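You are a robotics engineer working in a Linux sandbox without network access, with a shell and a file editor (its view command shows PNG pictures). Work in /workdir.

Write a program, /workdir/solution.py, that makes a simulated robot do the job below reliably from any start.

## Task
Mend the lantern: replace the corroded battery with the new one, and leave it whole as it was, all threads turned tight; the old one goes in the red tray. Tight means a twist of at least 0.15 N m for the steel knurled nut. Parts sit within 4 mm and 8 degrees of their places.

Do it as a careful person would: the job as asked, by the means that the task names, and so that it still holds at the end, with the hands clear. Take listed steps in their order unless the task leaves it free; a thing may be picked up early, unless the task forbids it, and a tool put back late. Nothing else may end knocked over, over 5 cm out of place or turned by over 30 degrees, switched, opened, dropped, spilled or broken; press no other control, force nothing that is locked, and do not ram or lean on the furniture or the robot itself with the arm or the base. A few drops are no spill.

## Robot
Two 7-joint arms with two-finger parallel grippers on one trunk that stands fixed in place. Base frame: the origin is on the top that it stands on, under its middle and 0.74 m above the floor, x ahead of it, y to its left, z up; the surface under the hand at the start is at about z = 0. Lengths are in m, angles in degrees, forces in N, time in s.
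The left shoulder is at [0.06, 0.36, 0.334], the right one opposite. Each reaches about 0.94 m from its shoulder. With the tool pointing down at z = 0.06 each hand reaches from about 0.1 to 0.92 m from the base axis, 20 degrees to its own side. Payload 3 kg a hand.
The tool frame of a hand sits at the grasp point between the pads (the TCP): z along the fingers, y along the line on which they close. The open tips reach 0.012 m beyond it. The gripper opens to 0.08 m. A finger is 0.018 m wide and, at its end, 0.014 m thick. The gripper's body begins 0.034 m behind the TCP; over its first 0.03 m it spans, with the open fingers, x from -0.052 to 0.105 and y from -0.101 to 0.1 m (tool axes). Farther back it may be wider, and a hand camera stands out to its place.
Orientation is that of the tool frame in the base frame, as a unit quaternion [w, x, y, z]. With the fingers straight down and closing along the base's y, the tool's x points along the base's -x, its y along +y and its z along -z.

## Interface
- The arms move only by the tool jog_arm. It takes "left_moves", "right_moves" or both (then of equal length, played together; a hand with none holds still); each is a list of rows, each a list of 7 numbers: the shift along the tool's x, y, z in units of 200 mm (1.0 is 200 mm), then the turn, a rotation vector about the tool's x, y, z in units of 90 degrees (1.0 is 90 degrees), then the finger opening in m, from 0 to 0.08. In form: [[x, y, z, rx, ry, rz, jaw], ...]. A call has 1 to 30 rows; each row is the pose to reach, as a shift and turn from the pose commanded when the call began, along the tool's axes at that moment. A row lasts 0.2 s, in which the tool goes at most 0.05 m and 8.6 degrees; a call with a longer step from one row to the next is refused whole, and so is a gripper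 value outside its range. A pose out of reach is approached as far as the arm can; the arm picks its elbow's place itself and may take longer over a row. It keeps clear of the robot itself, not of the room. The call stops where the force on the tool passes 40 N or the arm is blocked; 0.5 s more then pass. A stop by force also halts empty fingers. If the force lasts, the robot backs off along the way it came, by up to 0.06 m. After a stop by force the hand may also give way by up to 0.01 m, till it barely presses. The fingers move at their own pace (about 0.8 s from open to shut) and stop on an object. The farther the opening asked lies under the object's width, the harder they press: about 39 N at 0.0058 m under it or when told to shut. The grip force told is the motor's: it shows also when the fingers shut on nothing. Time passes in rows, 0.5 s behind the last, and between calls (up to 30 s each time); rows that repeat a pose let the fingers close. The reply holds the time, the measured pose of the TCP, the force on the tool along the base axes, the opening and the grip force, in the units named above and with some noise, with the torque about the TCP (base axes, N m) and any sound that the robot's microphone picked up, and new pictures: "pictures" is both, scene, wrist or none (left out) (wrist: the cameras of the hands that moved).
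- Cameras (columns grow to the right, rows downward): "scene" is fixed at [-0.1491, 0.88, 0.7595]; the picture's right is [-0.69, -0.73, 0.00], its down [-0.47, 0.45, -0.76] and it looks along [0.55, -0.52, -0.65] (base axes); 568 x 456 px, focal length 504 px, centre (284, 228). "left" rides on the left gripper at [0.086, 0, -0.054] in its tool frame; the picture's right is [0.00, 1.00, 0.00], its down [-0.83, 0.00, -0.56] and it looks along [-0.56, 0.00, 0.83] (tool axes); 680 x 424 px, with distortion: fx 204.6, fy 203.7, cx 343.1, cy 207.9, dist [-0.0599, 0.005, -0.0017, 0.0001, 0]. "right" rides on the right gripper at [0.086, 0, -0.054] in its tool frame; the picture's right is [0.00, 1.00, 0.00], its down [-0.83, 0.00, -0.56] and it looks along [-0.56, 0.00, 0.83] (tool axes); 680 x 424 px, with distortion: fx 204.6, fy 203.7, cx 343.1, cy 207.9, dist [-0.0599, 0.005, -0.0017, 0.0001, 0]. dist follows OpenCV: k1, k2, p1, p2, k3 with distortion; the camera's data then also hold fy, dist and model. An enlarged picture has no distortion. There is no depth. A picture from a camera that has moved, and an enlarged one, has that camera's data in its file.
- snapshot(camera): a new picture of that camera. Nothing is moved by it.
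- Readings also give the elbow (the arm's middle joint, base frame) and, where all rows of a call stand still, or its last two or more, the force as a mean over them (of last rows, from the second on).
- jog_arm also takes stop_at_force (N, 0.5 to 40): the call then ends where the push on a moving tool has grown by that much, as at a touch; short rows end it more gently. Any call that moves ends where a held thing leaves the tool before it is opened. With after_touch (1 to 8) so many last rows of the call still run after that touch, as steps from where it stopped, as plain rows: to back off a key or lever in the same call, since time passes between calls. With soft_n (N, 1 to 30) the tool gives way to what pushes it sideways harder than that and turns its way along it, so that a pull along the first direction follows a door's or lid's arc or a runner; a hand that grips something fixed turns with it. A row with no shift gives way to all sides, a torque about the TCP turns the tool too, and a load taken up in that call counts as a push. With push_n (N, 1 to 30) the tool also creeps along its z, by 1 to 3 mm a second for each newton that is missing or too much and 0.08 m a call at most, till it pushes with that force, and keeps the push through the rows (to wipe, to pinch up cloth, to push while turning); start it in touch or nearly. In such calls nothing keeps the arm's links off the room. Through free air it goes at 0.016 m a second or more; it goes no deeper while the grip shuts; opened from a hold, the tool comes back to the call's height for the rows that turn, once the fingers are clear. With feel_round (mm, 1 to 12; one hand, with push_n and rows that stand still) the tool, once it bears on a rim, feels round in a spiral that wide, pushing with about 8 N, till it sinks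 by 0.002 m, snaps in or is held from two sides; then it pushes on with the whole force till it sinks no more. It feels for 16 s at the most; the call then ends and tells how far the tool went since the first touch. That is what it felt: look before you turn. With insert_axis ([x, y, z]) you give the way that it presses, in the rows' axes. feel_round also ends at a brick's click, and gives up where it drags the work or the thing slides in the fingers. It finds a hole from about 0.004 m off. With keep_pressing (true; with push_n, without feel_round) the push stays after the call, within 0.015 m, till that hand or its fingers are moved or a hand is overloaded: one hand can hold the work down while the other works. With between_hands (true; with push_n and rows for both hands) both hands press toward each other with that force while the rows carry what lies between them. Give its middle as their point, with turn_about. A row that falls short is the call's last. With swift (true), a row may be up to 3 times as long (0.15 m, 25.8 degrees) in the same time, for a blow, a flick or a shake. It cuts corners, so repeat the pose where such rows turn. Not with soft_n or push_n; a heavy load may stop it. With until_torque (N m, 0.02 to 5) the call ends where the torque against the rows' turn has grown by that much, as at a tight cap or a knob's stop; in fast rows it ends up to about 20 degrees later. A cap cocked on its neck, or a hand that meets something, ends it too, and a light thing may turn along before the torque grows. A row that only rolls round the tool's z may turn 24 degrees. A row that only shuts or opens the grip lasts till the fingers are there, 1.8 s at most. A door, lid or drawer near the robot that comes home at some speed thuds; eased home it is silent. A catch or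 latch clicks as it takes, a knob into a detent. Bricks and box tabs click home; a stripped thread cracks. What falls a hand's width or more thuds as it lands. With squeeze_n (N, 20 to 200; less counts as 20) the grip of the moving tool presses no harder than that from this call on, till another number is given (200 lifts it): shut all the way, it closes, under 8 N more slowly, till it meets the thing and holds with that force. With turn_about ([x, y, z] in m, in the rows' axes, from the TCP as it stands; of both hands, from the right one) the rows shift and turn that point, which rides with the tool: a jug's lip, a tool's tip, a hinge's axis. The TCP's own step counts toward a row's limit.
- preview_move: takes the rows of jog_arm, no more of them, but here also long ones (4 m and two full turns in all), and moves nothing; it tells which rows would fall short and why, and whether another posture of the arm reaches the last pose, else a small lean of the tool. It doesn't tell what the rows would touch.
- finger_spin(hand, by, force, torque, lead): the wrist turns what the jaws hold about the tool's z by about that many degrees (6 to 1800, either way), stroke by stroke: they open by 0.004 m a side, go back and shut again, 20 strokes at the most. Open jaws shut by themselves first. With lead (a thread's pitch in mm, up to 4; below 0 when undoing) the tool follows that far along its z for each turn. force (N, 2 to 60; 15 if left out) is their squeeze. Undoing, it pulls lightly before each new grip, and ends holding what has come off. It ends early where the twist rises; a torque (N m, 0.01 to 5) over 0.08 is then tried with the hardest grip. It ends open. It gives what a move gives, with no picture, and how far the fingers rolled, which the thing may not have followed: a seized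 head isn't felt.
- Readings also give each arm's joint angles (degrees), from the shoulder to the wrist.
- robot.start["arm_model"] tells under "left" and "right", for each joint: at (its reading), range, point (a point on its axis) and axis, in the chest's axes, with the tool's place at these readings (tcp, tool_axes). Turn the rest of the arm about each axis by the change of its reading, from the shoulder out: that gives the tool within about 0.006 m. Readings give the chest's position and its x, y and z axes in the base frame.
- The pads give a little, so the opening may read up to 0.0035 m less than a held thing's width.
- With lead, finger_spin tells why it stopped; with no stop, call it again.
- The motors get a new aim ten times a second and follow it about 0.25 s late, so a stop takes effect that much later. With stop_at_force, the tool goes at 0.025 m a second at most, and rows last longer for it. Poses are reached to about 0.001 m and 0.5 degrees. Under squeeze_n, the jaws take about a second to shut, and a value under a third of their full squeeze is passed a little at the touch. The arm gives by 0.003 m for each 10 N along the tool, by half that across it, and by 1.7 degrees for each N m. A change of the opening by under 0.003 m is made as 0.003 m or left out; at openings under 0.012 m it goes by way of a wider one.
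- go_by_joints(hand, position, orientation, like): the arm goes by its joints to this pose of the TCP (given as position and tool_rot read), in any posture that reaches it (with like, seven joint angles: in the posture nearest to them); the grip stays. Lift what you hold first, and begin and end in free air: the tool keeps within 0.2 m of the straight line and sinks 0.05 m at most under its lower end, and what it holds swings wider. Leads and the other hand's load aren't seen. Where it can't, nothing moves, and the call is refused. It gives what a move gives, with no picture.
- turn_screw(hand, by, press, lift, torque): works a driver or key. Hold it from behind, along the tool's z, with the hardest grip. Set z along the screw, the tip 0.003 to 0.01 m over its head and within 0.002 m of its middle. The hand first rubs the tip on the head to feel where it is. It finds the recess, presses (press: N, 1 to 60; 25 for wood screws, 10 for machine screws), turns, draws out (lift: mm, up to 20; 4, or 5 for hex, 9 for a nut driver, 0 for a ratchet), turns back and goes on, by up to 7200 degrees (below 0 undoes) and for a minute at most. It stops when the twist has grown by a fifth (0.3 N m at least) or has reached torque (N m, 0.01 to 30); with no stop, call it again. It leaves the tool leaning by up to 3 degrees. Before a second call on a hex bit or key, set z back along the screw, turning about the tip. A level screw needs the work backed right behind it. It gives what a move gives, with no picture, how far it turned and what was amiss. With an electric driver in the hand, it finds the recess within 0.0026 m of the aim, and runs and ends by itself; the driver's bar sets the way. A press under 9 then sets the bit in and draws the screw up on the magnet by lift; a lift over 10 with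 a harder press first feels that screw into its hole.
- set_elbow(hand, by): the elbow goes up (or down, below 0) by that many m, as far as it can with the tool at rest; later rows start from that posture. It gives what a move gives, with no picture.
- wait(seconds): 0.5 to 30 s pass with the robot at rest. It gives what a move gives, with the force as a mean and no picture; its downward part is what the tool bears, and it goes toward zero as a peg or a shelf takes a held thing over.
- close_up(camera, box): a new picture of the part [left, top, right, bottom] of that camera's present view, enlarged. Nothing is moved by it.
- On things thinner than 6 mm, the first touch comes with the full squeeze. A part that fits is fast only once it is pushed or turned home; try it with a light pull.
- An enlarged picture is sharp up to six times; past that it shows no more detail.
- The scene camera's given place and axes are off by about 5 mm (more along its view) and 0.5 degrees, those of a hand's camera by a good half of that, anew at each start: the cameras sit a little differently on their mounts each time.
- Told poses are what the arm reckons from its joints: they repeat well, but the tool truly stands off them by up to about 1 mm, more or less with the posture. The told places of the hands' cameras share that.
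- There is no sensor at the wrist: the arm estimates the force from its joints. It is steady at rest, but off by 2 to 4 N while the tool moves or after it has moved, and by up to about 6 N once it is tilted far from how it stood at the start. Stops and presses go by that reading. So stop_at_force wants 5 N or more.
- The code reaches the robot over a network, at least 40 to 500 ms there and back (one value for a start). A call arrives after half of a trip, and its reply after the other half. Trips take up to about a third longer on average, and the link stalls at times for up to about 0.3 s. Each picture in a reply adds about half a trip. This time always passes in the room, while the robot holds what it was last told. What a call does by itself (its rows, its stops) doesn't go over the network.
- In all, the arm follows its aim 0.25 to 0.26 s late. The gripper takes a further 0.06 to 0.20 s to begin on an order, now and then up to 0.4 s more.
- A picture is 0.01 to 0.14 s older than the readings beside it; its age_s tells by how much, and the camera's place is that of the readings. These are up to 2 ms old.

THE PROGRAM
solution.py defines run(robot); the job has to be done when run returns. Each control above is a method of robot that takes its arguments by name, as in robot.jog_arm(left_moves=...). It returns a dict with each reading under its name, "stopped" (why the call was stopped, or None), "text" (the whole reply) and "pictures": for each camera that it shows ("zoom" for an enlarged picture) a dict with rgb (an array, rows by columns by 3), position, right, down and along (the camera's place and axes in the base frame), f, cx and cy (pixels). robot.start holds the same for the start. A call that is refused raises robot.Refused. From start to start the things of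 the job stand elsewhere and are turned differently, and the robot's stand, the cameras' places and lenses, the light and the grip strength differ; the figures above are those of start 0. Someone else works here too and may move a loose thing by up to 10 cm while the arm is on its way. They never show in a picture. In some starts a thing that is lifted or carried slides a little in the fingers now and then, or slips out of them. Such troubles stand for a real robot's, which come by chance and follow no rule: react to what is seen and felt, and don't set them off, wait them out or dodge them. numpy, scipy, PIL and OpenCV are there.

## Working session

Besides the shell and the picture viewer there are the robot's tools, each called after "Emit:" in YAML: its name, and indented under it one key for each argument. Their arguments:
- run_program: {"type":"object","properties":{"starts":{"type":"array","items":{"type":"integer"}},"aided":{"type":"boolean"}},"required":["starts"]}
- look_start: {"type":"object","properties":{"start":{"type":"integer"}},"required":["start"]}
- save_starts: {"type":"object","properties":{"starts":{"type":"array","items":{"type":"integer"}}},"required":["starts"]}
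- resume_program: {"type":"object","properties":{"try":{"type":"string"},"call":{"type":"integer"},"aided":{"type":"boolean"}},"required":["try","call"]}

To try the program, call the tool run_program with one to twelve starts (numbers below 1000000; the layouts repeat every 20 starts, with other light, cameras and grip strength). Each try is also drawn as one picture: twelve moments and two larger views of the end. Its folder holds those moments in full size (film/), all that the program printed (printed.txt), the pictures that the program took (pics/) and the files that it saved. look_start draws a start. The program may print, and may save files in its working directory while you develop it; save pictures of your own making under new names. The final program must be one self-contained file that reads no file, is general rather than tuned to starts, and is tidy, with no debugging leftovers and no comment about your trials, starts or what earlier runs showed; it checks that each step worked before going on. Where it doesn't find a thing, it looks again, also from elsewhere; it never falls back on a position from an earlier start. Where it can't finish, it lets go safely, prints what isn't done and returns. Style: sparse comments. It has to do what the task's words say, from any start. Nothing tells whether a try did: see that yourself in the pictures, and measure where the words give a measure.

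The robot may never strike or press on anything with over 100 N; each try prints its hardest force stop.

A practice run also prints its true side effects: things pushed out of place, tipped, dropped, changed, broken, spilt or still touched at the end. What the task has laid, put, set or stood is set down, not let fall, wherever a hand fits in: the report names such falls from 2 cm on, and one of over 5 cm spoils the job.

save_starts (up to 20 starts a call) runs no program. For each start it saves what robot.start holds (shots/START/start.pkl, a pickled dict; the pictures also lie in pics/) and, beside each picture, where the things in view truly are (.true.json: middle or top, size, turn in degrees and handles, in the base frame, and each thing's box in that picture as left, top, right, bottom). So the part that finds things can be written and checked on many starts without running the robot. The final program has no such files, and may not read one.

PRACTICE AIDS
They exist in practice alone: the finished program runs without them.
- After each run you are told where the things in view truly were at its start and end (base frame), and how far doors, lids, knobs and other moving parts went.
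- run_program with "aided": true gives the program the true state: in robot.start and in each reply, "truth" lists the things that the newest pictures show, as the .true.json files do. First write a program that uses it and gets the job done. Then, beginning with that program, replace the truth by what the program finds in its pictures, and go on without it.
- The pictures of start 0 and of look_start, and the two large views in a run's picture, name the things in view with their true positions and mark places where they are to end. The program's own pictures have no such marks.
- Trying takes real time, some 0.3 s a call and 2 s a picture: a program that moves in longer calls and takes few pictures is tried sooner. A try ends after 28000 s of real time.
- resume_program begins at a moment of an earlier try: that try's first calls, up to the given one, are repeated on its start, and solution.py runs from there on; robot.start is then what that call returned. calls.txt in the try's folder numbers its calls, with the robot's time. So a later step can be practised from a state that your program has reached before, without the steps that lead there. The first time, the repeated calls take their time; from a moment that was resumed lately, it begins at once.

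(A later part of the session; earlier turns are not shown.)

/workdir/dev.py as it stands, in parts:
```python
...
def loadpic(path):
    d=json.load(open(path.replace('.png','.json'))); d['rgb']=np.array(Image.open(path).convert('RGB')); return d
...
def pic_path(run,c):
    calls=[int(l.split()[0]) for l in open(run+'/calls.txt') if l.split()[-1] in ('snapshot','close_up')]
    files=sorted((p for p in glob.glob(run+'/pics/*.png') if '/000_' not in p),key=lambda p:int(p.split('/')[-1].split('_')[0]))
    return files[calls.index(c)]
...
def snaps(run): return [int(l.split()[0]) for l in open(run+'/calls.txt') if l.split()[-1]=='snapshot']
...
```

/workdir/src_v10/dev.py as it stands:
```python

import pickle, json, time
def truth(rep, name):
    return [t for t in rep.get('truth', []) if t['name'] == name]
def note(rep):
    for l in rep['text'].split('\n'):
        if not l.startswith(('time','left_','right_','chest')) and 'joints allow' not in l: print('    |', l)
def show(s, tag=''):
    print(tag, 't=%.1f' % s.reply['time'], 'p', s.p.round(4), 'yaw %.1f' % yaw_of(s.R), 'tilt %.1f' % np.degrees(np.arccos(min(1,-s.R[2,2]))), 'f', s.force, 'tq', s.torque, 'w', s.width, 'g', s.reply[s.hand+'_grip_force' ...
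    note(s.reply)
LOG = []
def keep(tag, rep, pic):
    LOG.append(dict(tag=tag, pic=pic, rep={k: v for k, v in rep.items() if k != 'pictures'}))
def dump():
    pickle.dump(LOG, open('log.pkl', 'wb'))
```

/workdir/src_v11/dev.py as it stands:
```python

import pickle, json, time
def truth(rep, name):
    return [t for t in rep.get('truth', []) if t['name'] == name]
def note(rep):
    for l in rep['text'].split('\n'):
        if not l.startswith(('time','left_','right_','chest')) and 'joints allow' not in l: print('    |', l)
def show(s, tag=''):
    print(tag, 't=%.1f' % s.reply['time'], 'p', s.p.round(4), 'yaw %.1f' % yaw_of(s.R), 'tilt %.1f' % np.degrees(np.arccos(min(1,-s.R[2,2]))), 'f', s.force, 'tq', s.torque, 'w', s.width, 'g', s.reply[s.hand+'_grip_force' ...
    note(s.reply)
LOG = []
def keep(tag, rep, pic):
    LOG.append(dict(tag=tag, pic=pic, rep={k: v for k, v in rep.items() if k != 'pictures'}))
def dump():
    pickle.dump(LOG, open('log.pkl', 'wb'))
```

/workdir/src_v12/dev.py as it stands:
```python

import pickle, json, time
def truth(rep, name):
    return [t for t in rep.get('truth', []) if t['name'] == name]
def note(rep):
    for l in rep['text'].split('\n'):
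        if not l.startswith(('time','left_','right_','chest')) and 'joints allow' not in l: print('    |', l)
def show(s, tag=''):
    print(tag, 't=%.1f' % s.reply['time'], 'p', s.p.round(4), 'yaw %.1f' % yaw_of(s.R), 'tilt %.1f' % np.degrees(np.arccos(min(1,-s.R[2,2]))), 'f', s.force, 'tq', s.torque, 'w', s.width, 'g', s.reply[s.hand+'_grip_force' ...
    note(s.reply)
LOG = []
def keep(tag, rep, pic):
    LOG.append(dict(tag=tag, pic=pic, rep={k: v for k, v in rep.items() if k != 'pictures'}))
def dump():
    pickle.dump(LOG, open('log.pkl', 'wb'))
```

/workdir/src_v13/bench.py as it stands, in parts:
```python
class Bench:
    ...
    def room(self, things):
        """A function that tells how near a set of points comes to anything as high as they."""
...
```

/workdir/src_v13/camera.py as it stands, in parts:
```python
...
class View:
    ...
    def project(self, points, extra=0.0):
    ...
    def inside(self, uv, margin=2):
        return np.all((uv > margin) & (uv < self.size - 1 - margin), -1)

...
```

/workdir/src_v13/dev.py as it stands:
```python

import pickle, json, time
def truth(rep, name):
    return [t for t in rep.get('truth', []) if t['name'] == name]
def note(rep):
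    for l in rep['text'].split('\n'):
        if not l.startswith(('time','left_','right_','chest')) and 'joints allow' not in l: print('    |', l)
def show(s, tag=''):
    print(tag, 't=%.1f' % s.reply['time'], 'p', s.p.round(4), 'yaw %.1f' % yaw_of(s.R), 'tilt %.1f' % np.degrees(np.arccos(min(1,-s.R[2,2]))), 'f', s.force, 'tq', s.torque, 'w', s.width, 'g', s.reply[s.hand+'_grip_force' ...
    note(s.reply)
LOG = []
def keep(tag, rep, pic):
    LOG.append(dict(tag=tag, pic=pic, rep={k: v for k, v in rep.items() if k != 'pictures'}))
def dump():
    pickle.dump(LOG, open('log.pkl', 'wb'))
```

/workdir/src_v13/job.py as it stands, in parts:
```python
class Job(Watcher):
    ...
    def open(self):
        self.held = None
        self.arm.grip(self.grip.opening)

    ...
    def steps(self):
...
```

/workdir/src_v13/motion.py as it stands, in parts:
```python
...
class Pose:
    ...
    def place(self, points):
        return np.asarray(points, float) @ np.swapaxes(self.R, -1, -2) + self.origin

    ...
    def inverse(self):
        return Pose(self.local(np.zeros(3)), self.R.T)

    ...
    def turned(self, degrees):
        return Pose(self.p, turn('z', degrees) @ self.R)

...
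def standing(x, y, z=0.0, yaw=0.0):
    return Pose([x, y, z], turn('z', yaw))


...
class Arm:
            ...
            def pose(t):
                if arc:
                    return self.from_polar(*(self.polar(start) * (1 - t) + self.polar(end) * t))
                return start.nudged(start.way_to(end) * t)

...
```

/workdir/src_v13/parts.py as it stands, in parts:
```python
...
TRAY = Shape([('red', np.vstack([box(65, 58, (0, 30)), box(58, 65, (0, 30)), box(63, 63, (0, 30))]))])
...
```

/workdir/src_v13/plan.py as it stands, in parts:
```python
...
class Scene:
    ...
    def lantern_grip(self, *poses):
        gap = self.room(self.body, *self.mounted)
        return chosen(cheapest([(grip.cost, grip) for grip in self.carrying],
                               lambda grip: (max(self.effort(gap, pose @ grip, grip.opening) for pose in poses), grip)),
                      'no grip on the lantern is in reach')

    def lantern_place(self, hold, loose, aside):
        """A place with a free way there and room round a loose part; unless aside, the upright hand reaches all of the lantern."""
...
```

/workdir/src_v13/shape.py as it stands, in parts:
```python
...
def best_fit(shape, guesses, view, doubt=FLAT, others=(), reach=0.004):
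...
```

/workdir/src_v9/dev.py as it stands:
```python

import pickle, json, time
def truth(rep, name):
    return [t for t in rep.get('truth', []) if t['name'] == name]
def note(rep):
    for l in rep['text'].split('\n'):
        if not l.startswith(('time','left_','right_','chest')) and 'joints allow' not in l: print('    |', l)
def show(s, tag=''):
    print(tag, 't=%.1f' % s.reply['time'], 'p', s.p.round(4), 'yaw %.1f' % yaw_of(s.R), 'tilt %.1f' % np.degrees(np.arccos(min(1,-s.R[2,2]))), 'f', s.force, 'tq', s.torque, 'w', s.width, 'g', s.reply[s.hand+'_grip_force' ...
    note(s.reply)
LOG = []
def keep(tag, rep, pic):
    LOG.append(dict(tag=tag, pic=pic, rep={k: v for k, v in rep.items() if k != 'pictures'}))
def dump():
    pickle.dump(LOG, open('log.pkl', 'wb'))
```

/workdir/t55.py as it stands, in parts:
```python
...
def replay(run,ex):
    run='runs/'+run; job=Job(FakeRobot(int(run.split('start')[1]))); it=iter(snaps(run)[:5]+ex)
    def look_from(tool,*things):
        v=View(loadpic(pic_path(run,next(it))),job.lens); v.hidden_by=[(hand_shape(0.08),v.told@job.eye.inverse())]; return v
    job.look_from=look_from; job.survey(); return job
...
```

View /workdir/v/ends059.png

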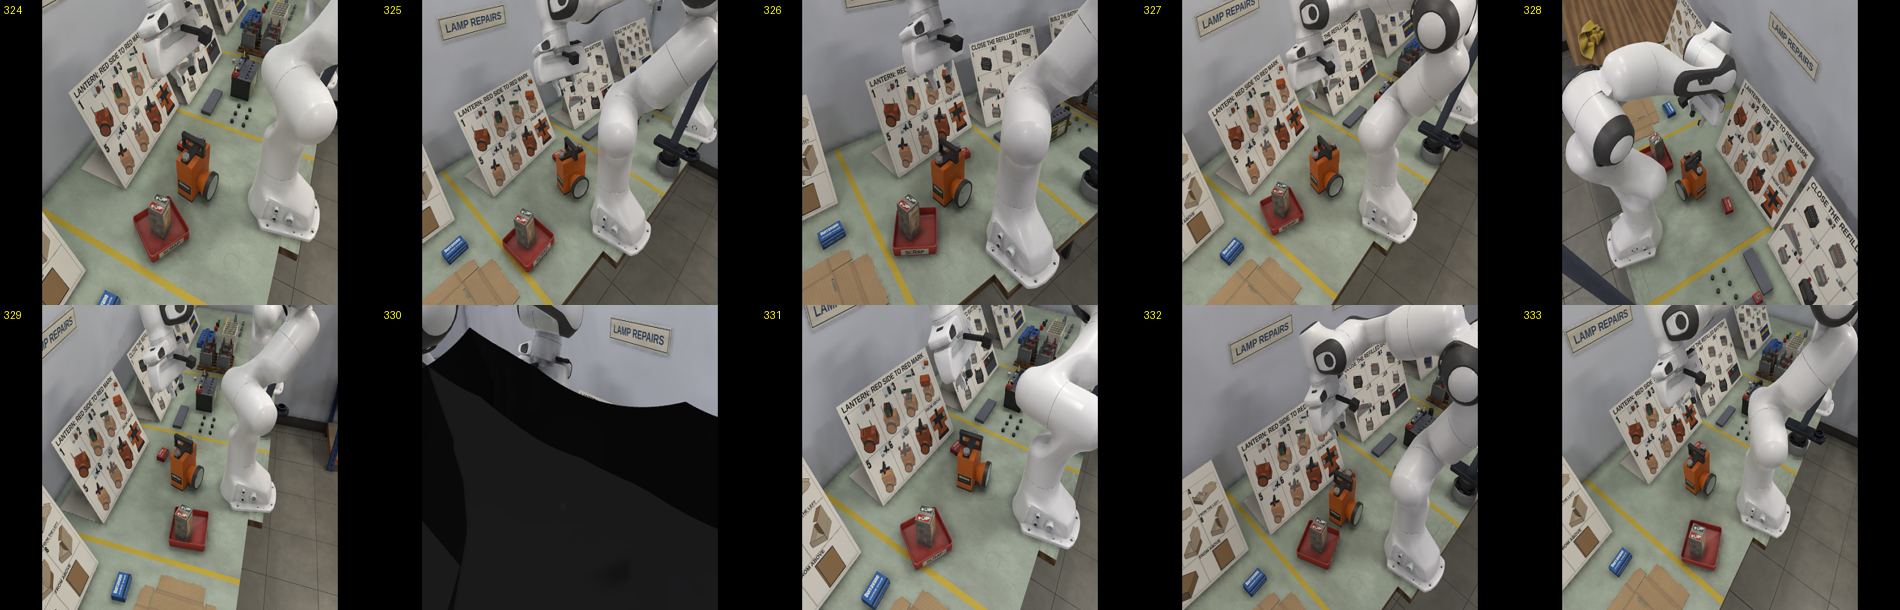

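Emit:
run_program:
  starts: [334,335,336,337,338,339,340,341,342,343]

```text
start 334: the program ran to its end; ended at 1166 s after 469 calls; force stops 0; side effects: none; picture: runs/060_start334/film.png
truly, at the start (base frame, m): orange lantern middle [0.272, 0.408, 0.074], turned -89.0 degrees; new battery middle [0.196, 0.293, 0.053], turned -72.0 degrees; lantern hood middle [0.295, 0.409, 0.101], turned -89.0 degrees; lantern handle middle [0.295, 0.409, 0.147], turned -89.0 degrees; steel knurled nut middle [0.295, 0.452, 0.138], turned -89.0 degrees; steel knurled nut middle [0.296, 0.366, 0.138], turned -89.0 degrees; scrap tray top [0.187, 0.575, 0.004], turned -71.0 degrees; leaflet middle [0.582, -0.12, 0.133], turned -90.0 degrees; leaflet middle [0.601, 0.381, 0.133], turned -96.0 degrees; long valve cover middle [0.398, 0.03, 0.007], turned -90.0 degrees; red bolt carton middle [0.408, 0.284, 0.01], turned -98.0 degrees; red tray middle [0.187, 0.575, 0.015], turned -71.0 degrees; rubber valve cap middle [0.283, 0.048, 0.006], turned -90.0 degrees; rubber valve cap middle [0.283, 0.094, 0.006], turned -90.0 degrees; refilled battery middle [0.298, -0.12, 0.058], turned -90.0 degrees; rubber valve cap middle [0.283, 0.002, 0.006], turned -90.0 degrees
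truly, at the end (base frame, m): orange lantern middle [0.272, 0.41, 0.074], turned -89.0 degrees; new battery middle [0.296, 0.41, 0.058], turned -90.0 degrees; contact bridge middle [0.296, 0.411, 0.111], turned -89.0 degrees; lantern hood middle [0.296, 0.41, 0.101], turned -89.0 degrees; lantern handle middle [0.295, 0.409, 0.147], turned -89.0 degrees; steel knurled nut middle [0.294, 0.453, 0.138], turned 129.0 degrees; steel knurled nut middle [0.296, 0.367, 0.138], turned -68.0 degrees; corroded battery middle [0.19, 0.59, 0.057], turned -82.0 degrees; red bolt carton middle [0.408, 0.284, 0.01], turned -98.0 degrees; leaflet middle [0.601, 0.381, 0.133], turned -96.0 degrees; plate pack middle [0.371, -0.416, 0.06], turned -90.0 degrees; plate pack middle [0.371, -0.478, 0.06], turned -90.0 degrees; plate pack middle [0.265, -0.416, 0.06], turned -90.0 degrees; red tray middle [0.187, 0.575, 0.015], turned -71.0 degrees; plate pack middle [0.265, -0.478, 0.06], turned -90.0 degrees; drying board middle [0.318, -0.478, 0.01], turned -90.0 degrees
truly, parts that move: flat brown box inner wall turns from 90 (shut) to 0 (open) degrees: 0 at the start, 0 to 0 on the way, 0 at the end; flat brown box right front ear turns from 90 (shut) to 0 (open) degrees: -0 at the start, -0 to -0 on the way, -0 at the end; flat brown box wall top turns from 90 (shut) to 0 (open) degrees: -0 at the start, -0 to -0 on the way, -0 at the end; flat brown box front wall turns from 90 (shut) to 0 (open) degrees: -0 at the start, -0 to -0 on the way, -0 at the end; flat brown box right side turns from 90 (shut) to 0 (open) degrees: -0 at the start, -0 to -0 on the way, -0 at the end

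start 335: the program ran to its end; ended at 1042 s after 471 calls; force stops 0; side effects: none; picture: runs/060_start335/film.png
truly, at the start (base frame, m): orange lantern middle [0.23, 0.386, 0.074], turned -63.0 degrees; new battery middle [0.21, 0.269, 0.053], turned -87.0 degrees; lantern hood middle [0.251, 0.396, 0.101], turned -63.0 degrees; lantern handle middle [0.251, 0.396, 0.147], turned -63.0 degrees; steel knurled nut middle [0.231, 0.435, 0.138], turned -63.0 degrees; steel knurled nut middle [0.27, 0.358, 0.138], turned -63.0 degrees; scrap tray top [0.302, 0.586, 0.004], turned -119.0 degrees; leaflet middle [0.582, -0.12, 0.133], turned -90.0 degrees; long valve cover middle [0.398, 0.03, 0.007], turned -90.0 degrees; flat brown box left front ear middle [0.078, 0.821, 0.002], turned to -0.0 degrees (shut 90.0, open 0.0); flat brown box inner wall middle [0.183, 0.77, 0.002], turned to 0.0 degrees (shut 90.0, open 0.0); flat brown box wall top middle [0.183, 0.796, 0.002], turned to -0.0 degrees (shut 90.0, open 0.0); flat brown box front wall middle [0.183, 0.823, 0.002], turned to -0.0 degrees (shut 90.0, open 0.0); flat brown box left side middle [0.077, 0.918, 0.002], turned to -0.0 degrees (shut 90.0, open 0.0); red bolt carton middle [0.408, 0.284, 0.01], turned -98.0 degrees; rubber valve cap middle [0.283, 0.048, 0.006], turned -90.0 degrees
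truly, at the end (base frame, m): orange lantern middle [0.232, 0.387, 0.074], turned -63.0 degrees; new battery middle [0.252, 0.398, 0.058], turned -63.0 degrees; lantern hood middle [0.252, 0.397, 0.101], turned -63.0 degrees; lantern handle middle [0.252, 0.397, 0.147], turned -63.0 degrees; steel knurled nut middle [0.233, 0.436, 0.138], turned 152.0 degrees; steel knurled nut middle [0.272, 0.359, 0.138], turned 136.0 degrees; corroded battery middle [0.301, 0.583, 0.057], turned -60.0 degrees; red tray middle [0.302, 0.586, 0.015], turned -119.0 degrees; red bolt carton middle [0.408, 0.284, 0.01], turned -98.0 degrees; plate pack middle [0.371, -0.416, 0.06], turned -90.0 degrees; plate pack middle [0.371, -0.478, 0.06], turned -90.0 degrees; plate pack middle [0.265, -0.416, 0.06], turned -90.0 degrees; plate pack middle [0.265, -0.478, 0.06], turned -90.0 degrees; leaflet middle [0.593, 0.419, 0.133], turned -88.0 degrees; drying board middle [0.318, -0.478, 0.01], turned -90.0 degrees
truly, parts that move: flat brown box left front ear turns from 90 (shut) to 0 (open) degrees: -0 at the start, -0 to -0 on the way, -0 at the end; flat brown box inner wall turns from 90 (shut) to 0 (open) degrees: 0 at the start, 0 to 0 on the way, 0 at the end; flat brown box wall top turns from 90 (shut) to 0 (open) degrees: -0 at the start, -0 to -0 on the way, -0 at the end; flat brown box front wall turns from 90 (shut) to 0 (open) degrees: -0 at the start, -0 to -0 on the way, -0 at the end; flat brown box left side turns from 90 (shut) to 0 (open) degrees: -0 at the start, -0 to -0 on the way, -0 at the end; flat brown box right front ear turns from 90 (shut) to 0 (open) degrees: -0 at the start, -0 to -0 on the way, -0 at the end; flat brown box right side turns from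 90 (shut) to 0 (open) degrees: -0 at the start, -0 to -0 on the way, -0 at the end

start 336: the program ran to its end; ended at 1001 s after 480 calls; force stops 0; side effects: none; picture: runs/060_start336/film.png
truly, at the start (base frame, m): orange lantern middle [0.275, 0.367, 0.074], turned -109.0 degrees; new battery middle [0.265, 0.213, 0.053], turned -88.0 degrees; lantern hood middle [0.297, 0.359, 0.101], turned -109.0 degrees; lantern handle middle [0.297, 0.359, 0.147], turned -109.0 degrees; steel knurled nut middle [0.311, 0.4, 0.138], turned -109.0 degrees; steel knurled nut middle [0.283, 0.319, 0.138], turned -109.0 degrees; scrap tray top [0.303, 0.58, 0.004], turned -56.0 degrees; leaflet middle [0.582, -0.12, 0.133], turned -90.0 degrees; red tray middle [0.303, 0.58, 0.015], turned -56.0 degrees; long valve cover middle [0.398, 0.03, 0.007], turned -90.0 degrees; leaflet middle [0.607, 0.396, 0.133], turned -86.0 degrees; red bolt carton middle [0.408, 0.284, 0.01], turned -98.0 degrees; refilled battery middle [0.298, -0.12, 0.058], turned -90.0 degrees
truly, at the end (base frame, m): orange lantern middle [0.276, 0.368, 0.074], turned -110.0 degrees; new battery middle [0.298, 0.36, 0.058], turned -110.0 degrees; lantern hood middle [0.297, 0.361, 0.101], turned -110.0 degrees; lantern handle middle [0.297, 0.36, 0.147], turned -109.0 degrees; steel knurled nut middle [0.312, 0.401, 0.138], turned 125.0 degrees; steel knurled nut middle [0.283, 0.32, 0.138], turned 73.0 degrees; corroded battery middle [0.303, 0.58, 0.057], turned -90.0 degrees; scrap tray top [0.303, 0.58, 0.004], turned -56.0 degrees; red bolt carton middle [0.408, 0.284, 0.01], turned -98.0 degrees; plate pack middle [0.371, -0.416, 0.06], turned -90.0 degrees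; leaflet middle [0.607, 0.396, 0.133], turned -86.0 degrees; plate pack middle [0.371, -0.478, 0.06], turned -90.0 degrees; plate pack middle [0.265, -0.416, 0.06], turned -90.0 degrees; plate pack middle [0.265, -0.478, 0.06], turned -90.0 degrees; red tray middle [0.303, 0.58, 0.015], turned -56.0 degrees; rubber valve cap middle [0.283, 0.094, 0.006], turned -90.0 degrees
truly, parts that move: flat brown box inner wall turns from 90 (shut) to 0 (open) degrees: 0 at the start, 0 to 0 on the way, 0 at the end; flat brown box right front ear turns from 90 (shut) to 0 (open) degrees: -0 at the start, -0 to -0 on the way, -0 at the end; flat brown box wall top turns from 90 (shut) to 0 (open) degrees: -0 at the start, -0 to -0 on the way, -0 at the end; flat brown box front wall turns from 90 (shut) to 0 (open) degrees: -0 at the start, -0 to -0 on the way, -0 at the end; flat brown box right side turns from 90 (shut) to 0 (open) degrees: -0 at the start, -0 to -0 on the way, -0 at the end

start 337: the program ran to its end; ended at 1034 s after 512 calls; force stops 0; side effects: none; picture: runs/060_start337/film.png
truly, at the start (base frame, m): orange lantern middle [0.241, 0.414, 0.074], turned -98.0 degrees; new battery middle [0.216, 0.307, 0.053], turned -78.0 degrees; lantern hood middle [0.264, 0.411, 0.101], turned -98.0 degrees; lantern handle middle [0.264, 0.411, 0.147], turned -98.0 degrees; steel knurled nut middle [0.27, 0.454, 0.138], turned -98.0 degrees; steel knurled nut middle [0.258, 0.369, 0.138], turned -98.0 degrees; scrap tray top [0.247, 0.627, 0.004], turned -61.0 degrees; leaflet middle [0.582, -0.12, 0.133], turned -90.0 degrees; leaflet middle [0.567, 0.328, 0.133], turned -96.0 degrees; red tray middle [0.247, 0.627, 0.015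], turned -61.0 degrees; red bolt carton middle [0.408, 0.284, 0.01], turned -98.0 degrees; long valve cover middle [0.398, 0.03, 0.007], turned -90.0 degrees; blue gauge carton middle [0.368, 0.82, 0.01], turned -86.0 degrees; flat brown box right front ear middle [0.288, 0.821, 0.002], turned to -0.0 degrees (shut 90.0, open 0.0); flat brown box inner wall middle [0.183, 0.77, 0.002], turned to 0.0 degrees (shut 90.0, open 0.0)
truly, at the end (base frame, m): orange lantern middle [0.243, 0.415, 0.074], turned -98.0 degrees; new battery middle [0.267, 0.412, 0.058], turned -98.0 degrees; contact bridge middle [0.267, 0.412, 0.111], turned -98.0 degrees; lantern hood middle [0.266, 0.411, 0.101], turned -98.0 degrees; lantern handle middle [0.266, 0.412, 0.147], turned -98.0 degrees; steel knurled nut middle [0.272, 0.454, 0.138], turned -37.0 degrees; steel knurled nut middle [0.26, 0.369, 0.138], turned -84.0 degrees; corroded battery middle [0.248, 0.626, 0.057], turned -75.0 degrees; red bolt carton middle [0.408, 0.284, 0.01], turned -98.0 degrees; leaflet middle [0.567, 0.328, 0.133], turned -96.0 degrees; plate pack middle [0.371, -0.416, 0.06], turned -90.0 degrees; plate pack middle [0.371, -0.478, 0.06], turned -90.0 degrees; plate pack middle [0.265, -0.416, 0.06], turned -90.0 degrees; plate pack middle [0.265, -0.478, 0.06], turned -90.0 degrees; red tray middle [0.247, 0.627, 0.015], turned -61.0 degrees; drying board middle [0.318, -0.478, 0.01], turned -90.0 degrees
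truly, parts that move: flat brown box right front ear turns from 90 (shut) to 0 (open) degrees: -0 at the start, -0 to -0 on the way, -0 at the end; flat brown box inner wall turns from 90 (shut) to 0 (open) degrees: 0 at the start, 0 to 0 on the way, 0 at the end; flat brown box wall top turns from 90 (shut) to 0 (open) degrees: -0 at the start, -0 to -0 on the way, -0 at the end; flat brown box front wall turns from 90 (shut) to 0 (open) degrees: -0 at the start, -0 to -0 on the way, -0 at the end; flat brown box right side turns from 90 (shut) to 0 (open) degrees: -0 at the start, -0 to -0 on the way, -0 at the end; flat brown box left front ear turns from 90 (shut) to 0 (open) degrees: -0 at the start, -0 to -0 on the way, -0 at the end

start 338: the program ran to its end; ended at 990 s after 475 calls; force stops 0; side effects: none; picture: runs/060_start338/film.png
truly, at the start (base frame, m): orange lantern middle [0.246, 0.354, 0.074], turned -71.0 degrees; new battery middle [0.276, 0.231, 0.053], turned -122.0 degrees; lantern hood middle [0.268, 0.362, 0.101], turned -71.0 degrees; lantern handle middle [0.268, 0.362, 0.147], turned -71.0 degrees; steel knurled nut middle [0.254, 0.402, 0.138], turned -71.0 degrees; steel knurled nut middle [0.282, 0.321, 0.138], turned -71.0 degrees; scrap tray top [0.302, 0.508, 0.004], turned -89.0 degrees; red tray middle [0.302, 0.508, 0.015], turned -89.0 degrees; leaflet middle [0.582, -0.12, 0.133], turned -90.0 degrees; long valve cover middle [0.398, 0.03, 0.007], turned -90.0 degrees; red bolt carton middle [0.408, 0.284, 0.01], turned -98.0 degrees; leaflet middle [0.604, 0.448, 0.133], turned -92.0 degrees; rubber valve cap middle [0.283, 0.094, 0.006], turned -90.0 degrees; rubber valve cap middle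 [0.283, 0.048, 0.006], turned -90.0 degrees; rubber valve cap middle [0.283, 0.002, 0.006], turned -90.0 degrees; refilled battery middle [0.298, -0.12, 0.058], turned -90.0 degrees
truly, at the end (base frame, m): orange lantern middle [0.247, 0.356, 0.074], turned -72.0 degrees; new battery middle [0.268, 0.364, 0.058], turned -72.0 degrees; lantern hood middle [0.268, 0.363, 0.101], turned -72.0 degrees; lantern handle middle [0.268, 0.363, 0.147], turned -71.0 degrees; steel knurled nut middle [0.255, 0.404, 0.138], turned 112.0 degrees; steel knurled nut middle [0.282, 0.323, 0.138], turned 130.0 degrees; corroded battery middle [0.314, 0.52, 0.057], turned -97.0 degrees; scrap tray top [0.293, 0.515, 0.004], turned -96.0 degrees; red bolt carton middle [0.408, 0.284, 0.01], turned -98.0 degrees; red tray middle [0.293, 0.515, 0.015], turned -96.0 degrees; plate pack middle [0.371, -0.416, 0.06], turned -90.0 degrees; plate pack middle [0.371, -0.478, 0.06], turned -90.0 degrees; plate pack middle [0.265, -0.416, 0.06], turned -90.0 degrees; plate pack middle [0.265, -0.478, 0.06], turned -90.0 degrees; leaflet middle [0.604, 0.448, 0.133], turned -92.0 degrees; drying board middle [0.318, -0.478, 0.01], turned -90.0 degrees
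truly, parts that move: flat brown box right front ear turns from 90 (shut) to 0 (open) degrees: -0 at the start, -0 to -0 on the way, -0 at the end; flat brown box inner wall turns from 90 (shut) to 0 (open) degrees: 0 at the start, 0 to 0 on the way, 0 at the end; flat brown box wall top turns from 90 (shut) to 0 (open) degrees: -0 at the start, -0 to -0 on the way, -0 at the end; flat brown box front wall turns from 90 (shut) to 0 (open) degrees: -0 at the start, -0 to -0 on the way, -0 at the end; flat brown box right side turns from 90 (shut) to 0 (open) degrees: -0 at the start, -0 to -0 on the way, -0 at the end

start 339: the program ran to its end; ended at 1212 s after 464 calls; force stops 0; side effects: none; picture: runs/060_start339/film.png
truly, at the start (base frame, m): orange lantern middle [0.235, 0.379, 0.074], turned -84.0 degrees; new battery middle [0.209, 0.224, 0.053], turned -120.0 degrees; lantern hood middle [0.258, 0.381, 0.101], turned -84.0 degrees; lantern handle middle [0.258, 0.381, 0.147], turned -84.0 degrees; steel knurled nut middle [0.254, 0.424, 0.138], turned -84.0 degrees; steel knurled nut middle [0.263, 0.339, 0.138], turned -84.0 degrees; scrap tray top [0.273, 0.555, 0.004], turned -92.0 degrees; leaflet middle [0.582, -0.12, 0.133], turned -90.0 degrees; long valve cover middle [0.398, 0.03, 0.007], turned -90.0 degrees; leaflet middle [0.571, 0.365, 0.133], turned -85.0 degrees; refilled battery middle [0.298, -0.12, 0.058], turned -90.0 degrees; rubber valve cap middle [0.283, 0.048, 0.006], turned -90.0 degrees; rubber valve cap middle [0.283, 0.002, 0.006], turned -90.0 degrees; red tray middle [0.273, 0.555, 0.015], turned -92.0 degrees; rubber valve cap middle [0.283, 0.094, 0.006], turned -90.0 degrees; red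 bolt carton middle [0.408, 0.284, 0.01], turned -98.0 degrees
truly, at the end (base frame, m): orange lantern middle [0.235, 0.38, 0.074], turned -84.0 degrees; new battery middle [0.258, 0.383, 0.058], turned -85.0 degrees; lantern hood middle [0.257, 0.383, 0.101], turned -85.0 degrees; lantern handle middle [0.257, 0.382, 0.147], turned -84.0 degrees; steel knurled nut middle [0.253, 0.425, 0.138], turned 55.0 degrees; steel knurled nut middle [0.262, 0.34, 0.138], turned 71.0 degrees; corroded battery middle [0.293, 0.574, 0.057], turned -75.0 degrees; scrap tray top [0.273, 0.555, 0.004], turned -92.0 degrees; red bolt carton middle [0.408, 0.284, 0.01], turned -98.0 degrees; red tray middle [0.273, 0.555, 0.015], turned -92.0 degrees; leaflet middle [0.571, 0.365, 0.133], turned -85.0 degrees; plate pack middle [0.371, -0.416, 0.06], turned -90.0 degrees; plate pack middle [0.371, -0.478, 0.06], turned -90.0 degrees; plate pack middle [0.265, -0.416, 0.06], turned -90.0 degrees; plate pack middle [0.265, -0.478, 0.06], turned -90.0 degrees; drying board middle [0.318, -0.478, 0.01], turned -90.0 degrees
truly, parts that move: flat brown box inner wall turns from 90 (shut) to 0 (open) degrees: 0 at the start, 0 to 0 on the way, 0 at the end; flat brown box right front ear turns from 90 (shut) to 0 (open) degrees: -0 at the start, -0 to -0 on the way, -0 at the end; flat brown box wall top turns from 90 (shut) to 0 (open) degrees: -0 at the start, -0 to -0 on the way, -0 at the end; flat brown box front wall turns from 90 (shut) to 0 (open) degrees: -0 at the start, -0 to -0 on the way, -0 at the end; flat brown box right side turns from 90 (shut) to 0 (open) degrees: -0 at the start, -0 to -0 on the way, -0 at the end; flat brown box right back ear turns from 90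 (shut) to 0 (open) degrees: 0 at the start, 0 to 0 on the way, 0 at the end

start 340: the program ran to its end; ended at 1061 s after 501 calls; force stops 0; side effects: none; picture: runs/060_start340/film.png
truly, at the start (base frame, m): orange lantern middle [0.285, 0.407, 0.074], turned -96.0 degrees; new battery middle [0.262, 0.219, 0.053], turned -92.0 degrees; lantern hood middle [0.308, 0.405, 0.101], turned -96.0 degrees; lantern handle middle [0.308, 0.405, 0.147], turned -96.0 degrees; steel knurled nut middle [0.313, 0.447, 0.138], turned -96.0 degrees; steel knurled nut middle [0.304, 0.362, 0.138], turned -96.0 degrees; scrap tray top [0.312, 0.608, 0.004], turned -81.0 degrees; leaflet middle [0.546, 0.417, 0.133], turned -90.0 degrees; leaflet middle [0.582, -0.12, 0.133], turned -90.0 degrees; red tray middle [0.312, 0.608, 0.015], turned -81.0 degrees; long valve cover middle [0.398, 0.03, 0.007], turned -90.0 degrees
truly, at the end (base frame, m): orange lantern middle [0.286, 0.408, 0.074], turned -96.0 degrees; new battery middle [0.308, 0.406, 0.058], turned -97.0 degrees; contact bridge middle [0.308, 0.406, 0.111], turned -96.0 degrees; lantern hood middle [0.308, 0.406, 0.101], turned -96.0 degrees; lantern handle middle [0.308, 0.406, 0.147], turned -96.0 degrees; steel knurled nut middle [0.313, 0.449, 0.138], turned 151.0 degrees; steel knurled nut middle [0.304, 0.363, 0.138], turned 91.0 degrees; corroded battery middle [0.313, 0.607, 0.057], turned -60.0 degrees; scrap tray top [0.312, 0.608, 0.004], turned -81.0 degrees; leaflet middle [0.546, 0.417, 0.133], turned -90.0 degrees; red bolt carton middle [0.408, 0.284, 0.01], turned -98.0 degrees; plate pack middle [0.371, -0.416, 0.06], turned -90.0 degrees; plate pack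 middle [0.371, -0.478, 0.06], turned -90.0 degrees; red tray middle [0.312, 0.608, 0.015], turned -81.0 degrees; plate pack middle [0.265, -0.416, 0.06], turned -90.0 degrees; plate pack middle [0.265, -0.478, 0.06], turned -90.0 degrees
truly, parts that move: flat brown box inner wall turns from 90 (shut) to 0 (open) degrees: 0 at the start, 0 to 0 on the way, 0 at the end; flat brown box right front ear turns from 90 (shut) to 0 (open) degrees: -0 at the start, -0 to -0 on the way, -0 at the end; flat brown box wall top turns from 90 (shut) to 0 (open) degrees: -0 at the start, -0 to -0 on the way, -0 at the end; flat brown box front wall turns from 90 (shut) to 0 (open) degrees: -0 at the start, -0 to -0 on the way, -0 at the end; flat brown box right side turns from 90 (shut) to 0 (open) degrees: -0 at the start, -0 to -0 on the way, -0 at the end; flat brown box left front ear turns from 90 (shut) to 0 (open) degrees: -0 at the start, -0 to -0 on the way, -0 at the end

start 341: the program ran to its end; ended at 1121 s after 509 calls; force stops 0; side effects: none; picture: runs/060_start341/film.png
truly, at the start (base frame, m): orange lantern middle [0.231, 0.4, 0.074], turned -83.0 degrees; new battery middle [0.337, 0.326, 0.053], turned -90.0 degrees; lantern hood middle [0.254, 0.403, 0.101], turned -83.0 degrees; lantern handle middle [0.254, 0.403, 0.147], turned -83.0 degrees; steel knurled nut middle [0.249, 0.446, 0.138], turned -83.0 degrees; steel knurled nut middle [0.259, 0.36, 0.138], turned -83.0 degrees; scrap tray top [0.236, 0.641, 0.004], turned -67.0 degrees; leaflet middle [0.582, -0.12, 0.133], turned -90.0 degrees; long valve cover middle [0.398, 0.03, 0.007], turned -90.0 degrees; red bolt carton middle [0.408, 0.284, 0.01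], turned -98.0 degrees; leaflet middle [0.607, 0.409, 0.133], turned -94.0 degrees; rubber valve cap middle [0.283, 0.094, 0.006], turned -90.0 degrees; rubber valve cap middle [0.283, 0.048, 0.006], turned -90.0 degrees; rubber valve cap middle [0.283, 0.002, 0.006], turned -90.0 degrees; refilled battery middle [0.298, -0.12, 0.058], turned -90.0 degrees; rubber valve cap middle [0.233, 0.094, 0.006], turned -90.0 degrees
truly, at the end (base frame, m): orange lantern middle [0.23, 0.4, 0.074], turned -83.0 degrees; new battery middle [0.254, 0.403, 0.058], turned -83.0 degrees; lantern hood middle [0.253, 0.403, 0.101], turned -84.0 degrees; lantern handle middle [0.253, 0.402, 0.147], turned -83.0 degrees; steel knurled nut middle [0.248, 0.445, 0.138], turned 116.0 degrees; steel knurled nut middle [0.259, 0.36, 0.138], turned -124.0 degrees; corroded battery middle [0.238, 0.64, 0.057], turned -75.0 degrees; scrap tray top [0.236, 0.641, 0.004], turned -67.0 degrees; red bolt carton middle [0.408, 0.284, 0.01], turned -98.0 degrees; plate pack middle [0.371, -0.416, 0.06], turned -90.0 degrees; plate pack middle [0.371, -0.478, 0.06], turned -90.0 degrees; plate pack middle [0.265, -0.416, 0.06], turned -90.0 degrees; plate pack middle [0.265, -0.478, 0.06], turned -90.0 degrees; red tray middle [0.236, 0.641, 0.015], turned -67.0 degrees; leaflet middle [0.607, 0.409, 0.133], turned -94.0 degrees; drying board middle [0.318, -0.478, 0.01], turned -90.0 degrees
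truly, parts that move: flat brown box inner wall turns from 90 (shut) to 0 (open) degrees: 0 at the start, 0 to 0 on the way, 0 at the end; flat brown box right front ear turns from 90 (shut) to 0 (open) degrees: -0 at the start, -0 to -0 on the way, -0 at the end; flat brown box wall top turns from 90 (shut) to 0 (open) degrees: -0 at the start, -0 to -0 on the way, -0 at the end; flat brown box front wall turns from 90 (shut) to 0 (open) degrees: -0 at the start, -0 to -0 on the way, -0 at the end; flat brown box right side turns from 90 (shut) to 0 (open) degrees: -0 at the start, -0 to -0 on the way, -0 at the end

start 342: the program ran to its end; ended at 1202 s after 486 calls; force stops 0; side effects: none; picture: runs/060_start342/film.png
truly, at the start (base frame, m): orange lantern middle [0.247, 0.388, 0.074], turned -49.0 degrees; new battery middle [0.257, 0.217, 0.053], turned -125.0 degrees; lantern hood middle [0.264, 0.403, 0.101], turned -49.0 degrees; lantern handle middle [0.264, 0.403, 0.147], turned -49.0 degrees; steel knurled nut middle [0.236, 0.436, 0.138], turned -49.0 degrees; steel knurled nut middle [0.293, 0.371, 0.138], turned -49.0 degrees; scrap tray top [0.225, 0.575, 0.004], turned -121.0 degrees; leaflet middle [0.582, -0.12, 0.133], turned -90.0 degrees; long valve cover middle [0.398, 0.03, 0.007], turned -90.0 degrees; leaflet middle [0.581, 0.401, 0.133], turned -100.0 degrees; red bolt carton middle [0.408, 0.284, 0.01], turned -98.0 degrees; rubber valve cap middle [0.283, 0.094, 0.006], turned -90.0 degrees; rubber valve cap middle [0.283, 0.048, 0.006], turned -90.0 degrees; red tray middle [0.225, 0.575, 0.015], turned -121.0 degrees; rubber valve cap middle [0.283, 0.002, 0.006], turned -90.0 degrees; refilled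 battery middle [0.298, -0.12, 0.058], turned -90.0 degrees
truly, at the end (base frame, m): orange lantern middle [0.247, 0.389, 0.074], turned -49.0 degrees; new battery middle [0.264, 0.405, 0.058], turned -49.0 degrees; contact bridge middle [0.264, 0.405, 0.111], turned -49.0 degrees; lantern hood middle [0.265, 0.406, 0.101], turned -50.0 degrees; lantern handle middle [0.264, 0.404, 0.147], turned -49.0 degrees; steel knurled nut middle [0.236, 0.437, 0.138], turned 47.0 degrees; steel knurled nut middle [0.293, 0.372, 0.138], turned 125.0 degrees; corroded battery middle [0.236, 0.59, 0.057], turned -62.0 degrees; red tray middle [0.225, 0.575, 0.015], turned -121.0 degrees; red bolt carton middle [0.408, 0.284, 0.01], turned -98.0 degrees; plate pack middle [0.371, -0.416, 0.06], turned -90.0 degrees; plate pack middle [0.371, -0.478, 0.06], turned -90.0 degrees; leaflet middle [0.581, 0.401, 0.133], turned -100.0 degrees; plate pack middle [0.265, -0.416, 0.06], turned -90.0 degrees; plate pack middle [0.265, -0.478, 0.06], turned -90.0 degrees; drying board middle [0.318, -0.478, 0.01], turned -90.0 degrees
truly, parts that move: flat brown box inner wall turns from 90 (shut) to 0 (open) degrees: 0 at the start, 0 to 0 on the way, 0 at the end; flat brown box right front ear turns from 90 (shut) to 0 (open) degrees: -0 at the start, -0 to -0 on the way, -0 at the end; flat brown box wall top turns from 90 (shut) to 0 (open) degrees: -0 at the start, -0 to -0 on the way, -0 at the end; flat brown box front wall turns from 90 (shut) to 0 (open) degrees: -0 at the start, -0 to -0 on the way, -0 at the end; flat brown box right side turns from 90 (shut) to 0 (open) degrees: -0 at the start, -0 to -0 on the way, -0 at the end

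start 343: the program ran to its end; ended at 1115 s after 482 calls; force stops 0; side effects: none; picture: runs/060_start343/film.png
truly, at the start (base frame, m): orange lantern middle [0.268, 0.379, 0.074], turned -82.0 degrees; new battery middle [0.321, 0.265, 0.053], turned -101.0 degrees; lantern hood middle [0.29, 0.383, 0.101], turned -82.0 degrees; lantern handle middle [0.29, 0.383, 0.147], turned -82.0 degrees; steel knurled nut middle [0.284, 0.425, 0.138], turned -82.0 degrees; steel knurled nut middle [0.296, 0.34, 0.138], turned -82.0 degrees; scrap tray top [0.208, 0.582, 0.004], turned -97.0 degrees; leaflet middle [0.582, -0.12, 0.133], turned -90.0 degrees; red tray middle [0.208, 0.582, 0.015], turned -97.0 degrees; leaflet middle [0.55, 0.368, 0.133], turned -92.0 degrees; long valve cover middle [0.398, 0.03, 0.007], turned -90.0 degrees; red bolt carton middle [0.408, 0.284, 0.01], turned -98.0 degrees; blue gauge carton middle [0.368, 0.82, 0.01], turned -86.0 degrees; rubber valve cap middle [0.283, 0.094, 0.006], turned -90.0 degrees; rubber valve cap middle [0.283, 0.048, 0.006], turned -90.0 degrees; flat brown box inner wall middle [0.183, 0.77, 0.002], turned to 0.0 degrees (shut 90.0, open 0.0)
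truly, at the end (base frame, m): orange lantern middle [0.268, 0.381, 0.074], turned -82.0 degrees; new battery middle [0.29, 0.385, 0.058], turned -82.0 degrees; lantern hood middle [0.29, 0.384, 0.101], turned -82.0 degrees; lantern handle middle [0.29, 0.384, 0.147], turned -82.0 degrees; steel knurled nut middle [0.285, 0.427, 0.138], turned 129.0 degrees; steel knurled nut middle [0.297, 0.342, 0.138], turned 74.0 degrees; corroded battery middle [0.222, 0.596, 0.057], turned -79.0 degrees; scrap tray top [0.208, 0.582, 0.004], turned -97.0 degrees; leaflet middle [0.55, 0.368, 0.133], turned -92.0 degrees; red bolt carton middle [0.408, 0.284, 0.01], turned -98.0 degrees; plate pack middle [0.371, -0.416, 0.06], turned -90.0 degrees; plate pack middle [0.371, -0.478, 0.06], turned -90.0 degrees; plate pack middle [0.265, -0.416, 0.06], turned -90.0 degrees; plate pack middle [0.265, -0.478, 0.06], turned -90.0 degrees; red tray middle [0.208, 0.582, 0.015], turned -97.0 degrees; drying board middle [0.318, -0.478, 0.01], turned -90.0 degrees
truly, parts that move: flat brown box inner wall turns from 90 (shut) to 0 (open) degrees: 0 at the start, 0 to 0 on the way, 0 at the end; flat brown box right front ear turns from 90 (shut) to 0 (open) degrees: -0 at the start, -0 to -0 on the way, -0 at the end; flat brown box wall top turns from 90 (shut) to 0 (open) degrees: -0 at the start, -0 to -0 on the way, -0 at the end; flat brown box front wall turns from 90 (shut) to 0 (open) degrees: -0 at the start, -0 to -0 on the way, -0 at the end; flat brown box right side turns from 90 (shut) to 0 (open) degrees: -0 at the start, -0 to -0 on the way, -0 at the end; flat brown box left front ear turns from 90 (shut) to 0 (open) degrees: -0 at the start, -0 to -0 on the way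, -0 at the end
```

```bash
cd /workdir && cat > t59.py <<'E'
from dev import *
from t55 import replay
run=sys.argv[1]
job=replay(run,[]); T=job.tray.pose; print('tray',T.p,T.yaw,'body',job.body.pose.p,job.body.pose.yaw)
g=job.lantern_grip(job.body.pose); P=job.lantern_place(g,job.new,False); print('place',P.p,P.yaw)
gap=job.room(job.body,*job.mounted); H=job.body.pose
print('out ',np.array([gap((t@g.inverse()).place(job.whole.cloud)) for t in [H@g]+job.arm.steps([H@g,P@g],0.015)]).round(3))
job.new.pose=standing(0.1,0.9); gap=job.room(job.body,*job.mounted)
print('back',np.array([gap((t@g.inverse()).place(job.whole.cloud)) for t in job.arm.steps([P.turned(-28)@g,H@g],0.015)]).round(3))
last=None
for c in snaps('runs/'+run):
    v=View(loadpic(pic_path('runs/'+run,c)),job.lens)
    if v.inside(v.project(T.place(TRAY.corners))).mean()<0.6: continue
    p,s=best_fit(TRAY,[T,standing(0.293,0.515,0,T.yaw-7)],v)
    print(c,(p.p[:2]*1000).round(),round(p.yaw,1),round(s,2),end=' | ')
E
python3 t59.py 060_start338; for r in runs/04[3-7]_start*[13579]8 runs/03[6-7]_start*[13579]8; do echo; echo $r; grep "fit TRAY" $r/trace.txt | cut -c1-120; done 2>/dev/null | head -30
```

```text
tray [0.3034 0.5056 0.    ] 0.8818117285333269 body [0.2677 0.3619 0.    ] -71.08343348168509
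place [0.4277 0.3819 0.    ] -91.08343348168509
out  [0.018 0.018 0.012 0.012 0.012 0.012 0.008 0.008 0.008 0.008 0.012 0.012]
back [-0.002 -0.002  0.002  0.008  0.012  0.012  0.018  0.018  0.018  0.018  0.018]
3 [304. 505.] 0.9 0.49 | 5 [297. 510.] -4.5 0.39 | 7 [291. 509.] 0.5 0.48 | 9 [303. 507.] 0.2 0.69 | 11 [302. 506.] 0.8 0.76 | 17 [303. 507.] 0.8 0.4 | 
runs/043_start258
    fit TRAY see [0.3031 0.5061 0.    ] yaw 0.8 tilt 0.0 moved [ 0.  -0.1  0. ] 0.3 share 0.70 

runs/047_start278
    fit TRAY see [0.3027 0.5056 0.    ] yaw 0.8 tilt 0.0 moved [-0.6 -0.4  0. ] -0.4 share 0.73 

runs/036_start198
    fit TRAY see [0.3022 0.5061 0.    ] yaw 1.3 tilt 0.0 moved [-0.7  0.6  0. ] 0.5 share 0.78 

runs/037_start198
```

```bash
cd /workdir && ls runs/060_start338/pics | grep png | tail -32 | tr '\n' ' '; cat pv.py | cut -c1-200; python3 - <<'E'
import glob,subprocess
fs=sorted(glob.glob('/workdir/runs/060_start338/film/*.png')); print([f[-12:] for f in fs])
from PIL import Image
M=Image.new('RGB',(3*640,2*400))
for k,f in enumerate([fs[0],fs[1],fs[5],fs[9],fs[10],fs[11]]): M.paste(Image.open(f),(k%3*640,k//3*400))
M.save('/workdir/v/f338.png')
E
```

```text
421_zoom.png 423_zoom.png 429_zoom.png 433_zoom.png 437_zoom.png 441_zoom.png 447_zoom.png 450_zoom.png 454_zoom.png 457_zoom.png 460_zoom.png 463_zoom.png 466_zoom.png 470_zoom.png 473_zoom.png 477_zoom.png 479_zoom.png 481_zoom.png 483_zoom.png 485_zoom.png 487_zoom.png 489_zoom.png 491_zoom.png 493_zoom.png 499_zoom.png 501_zoom.png 503_zoom.png 505_zoom.png 507_zoom.png 513_zoom.png 517_zoom.png 526_zoom.png import sys
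from dev import *
from mont import mont
out,cols,scale=sys.argv[1],int(sys.argv[2]),float(sys.argv[3]); files=[]; run=None
for a in sys.argv[4:]:
    if 'start' in a: run='runs/'+a
    else: files.append(pic_path(run,int(a)))
mont(files,out,cols,scale)
['lm/00_0s.png', 'm/01_42s.png', 'm/02_70s.png', '/03_118s.png', '/04_177s.png', '/05_220s.png', '/06_323s.png', '/07_403s.png', '/08_564s.png', '/09_780s.png', '/10_874s.png', '/11_990s.png']
```

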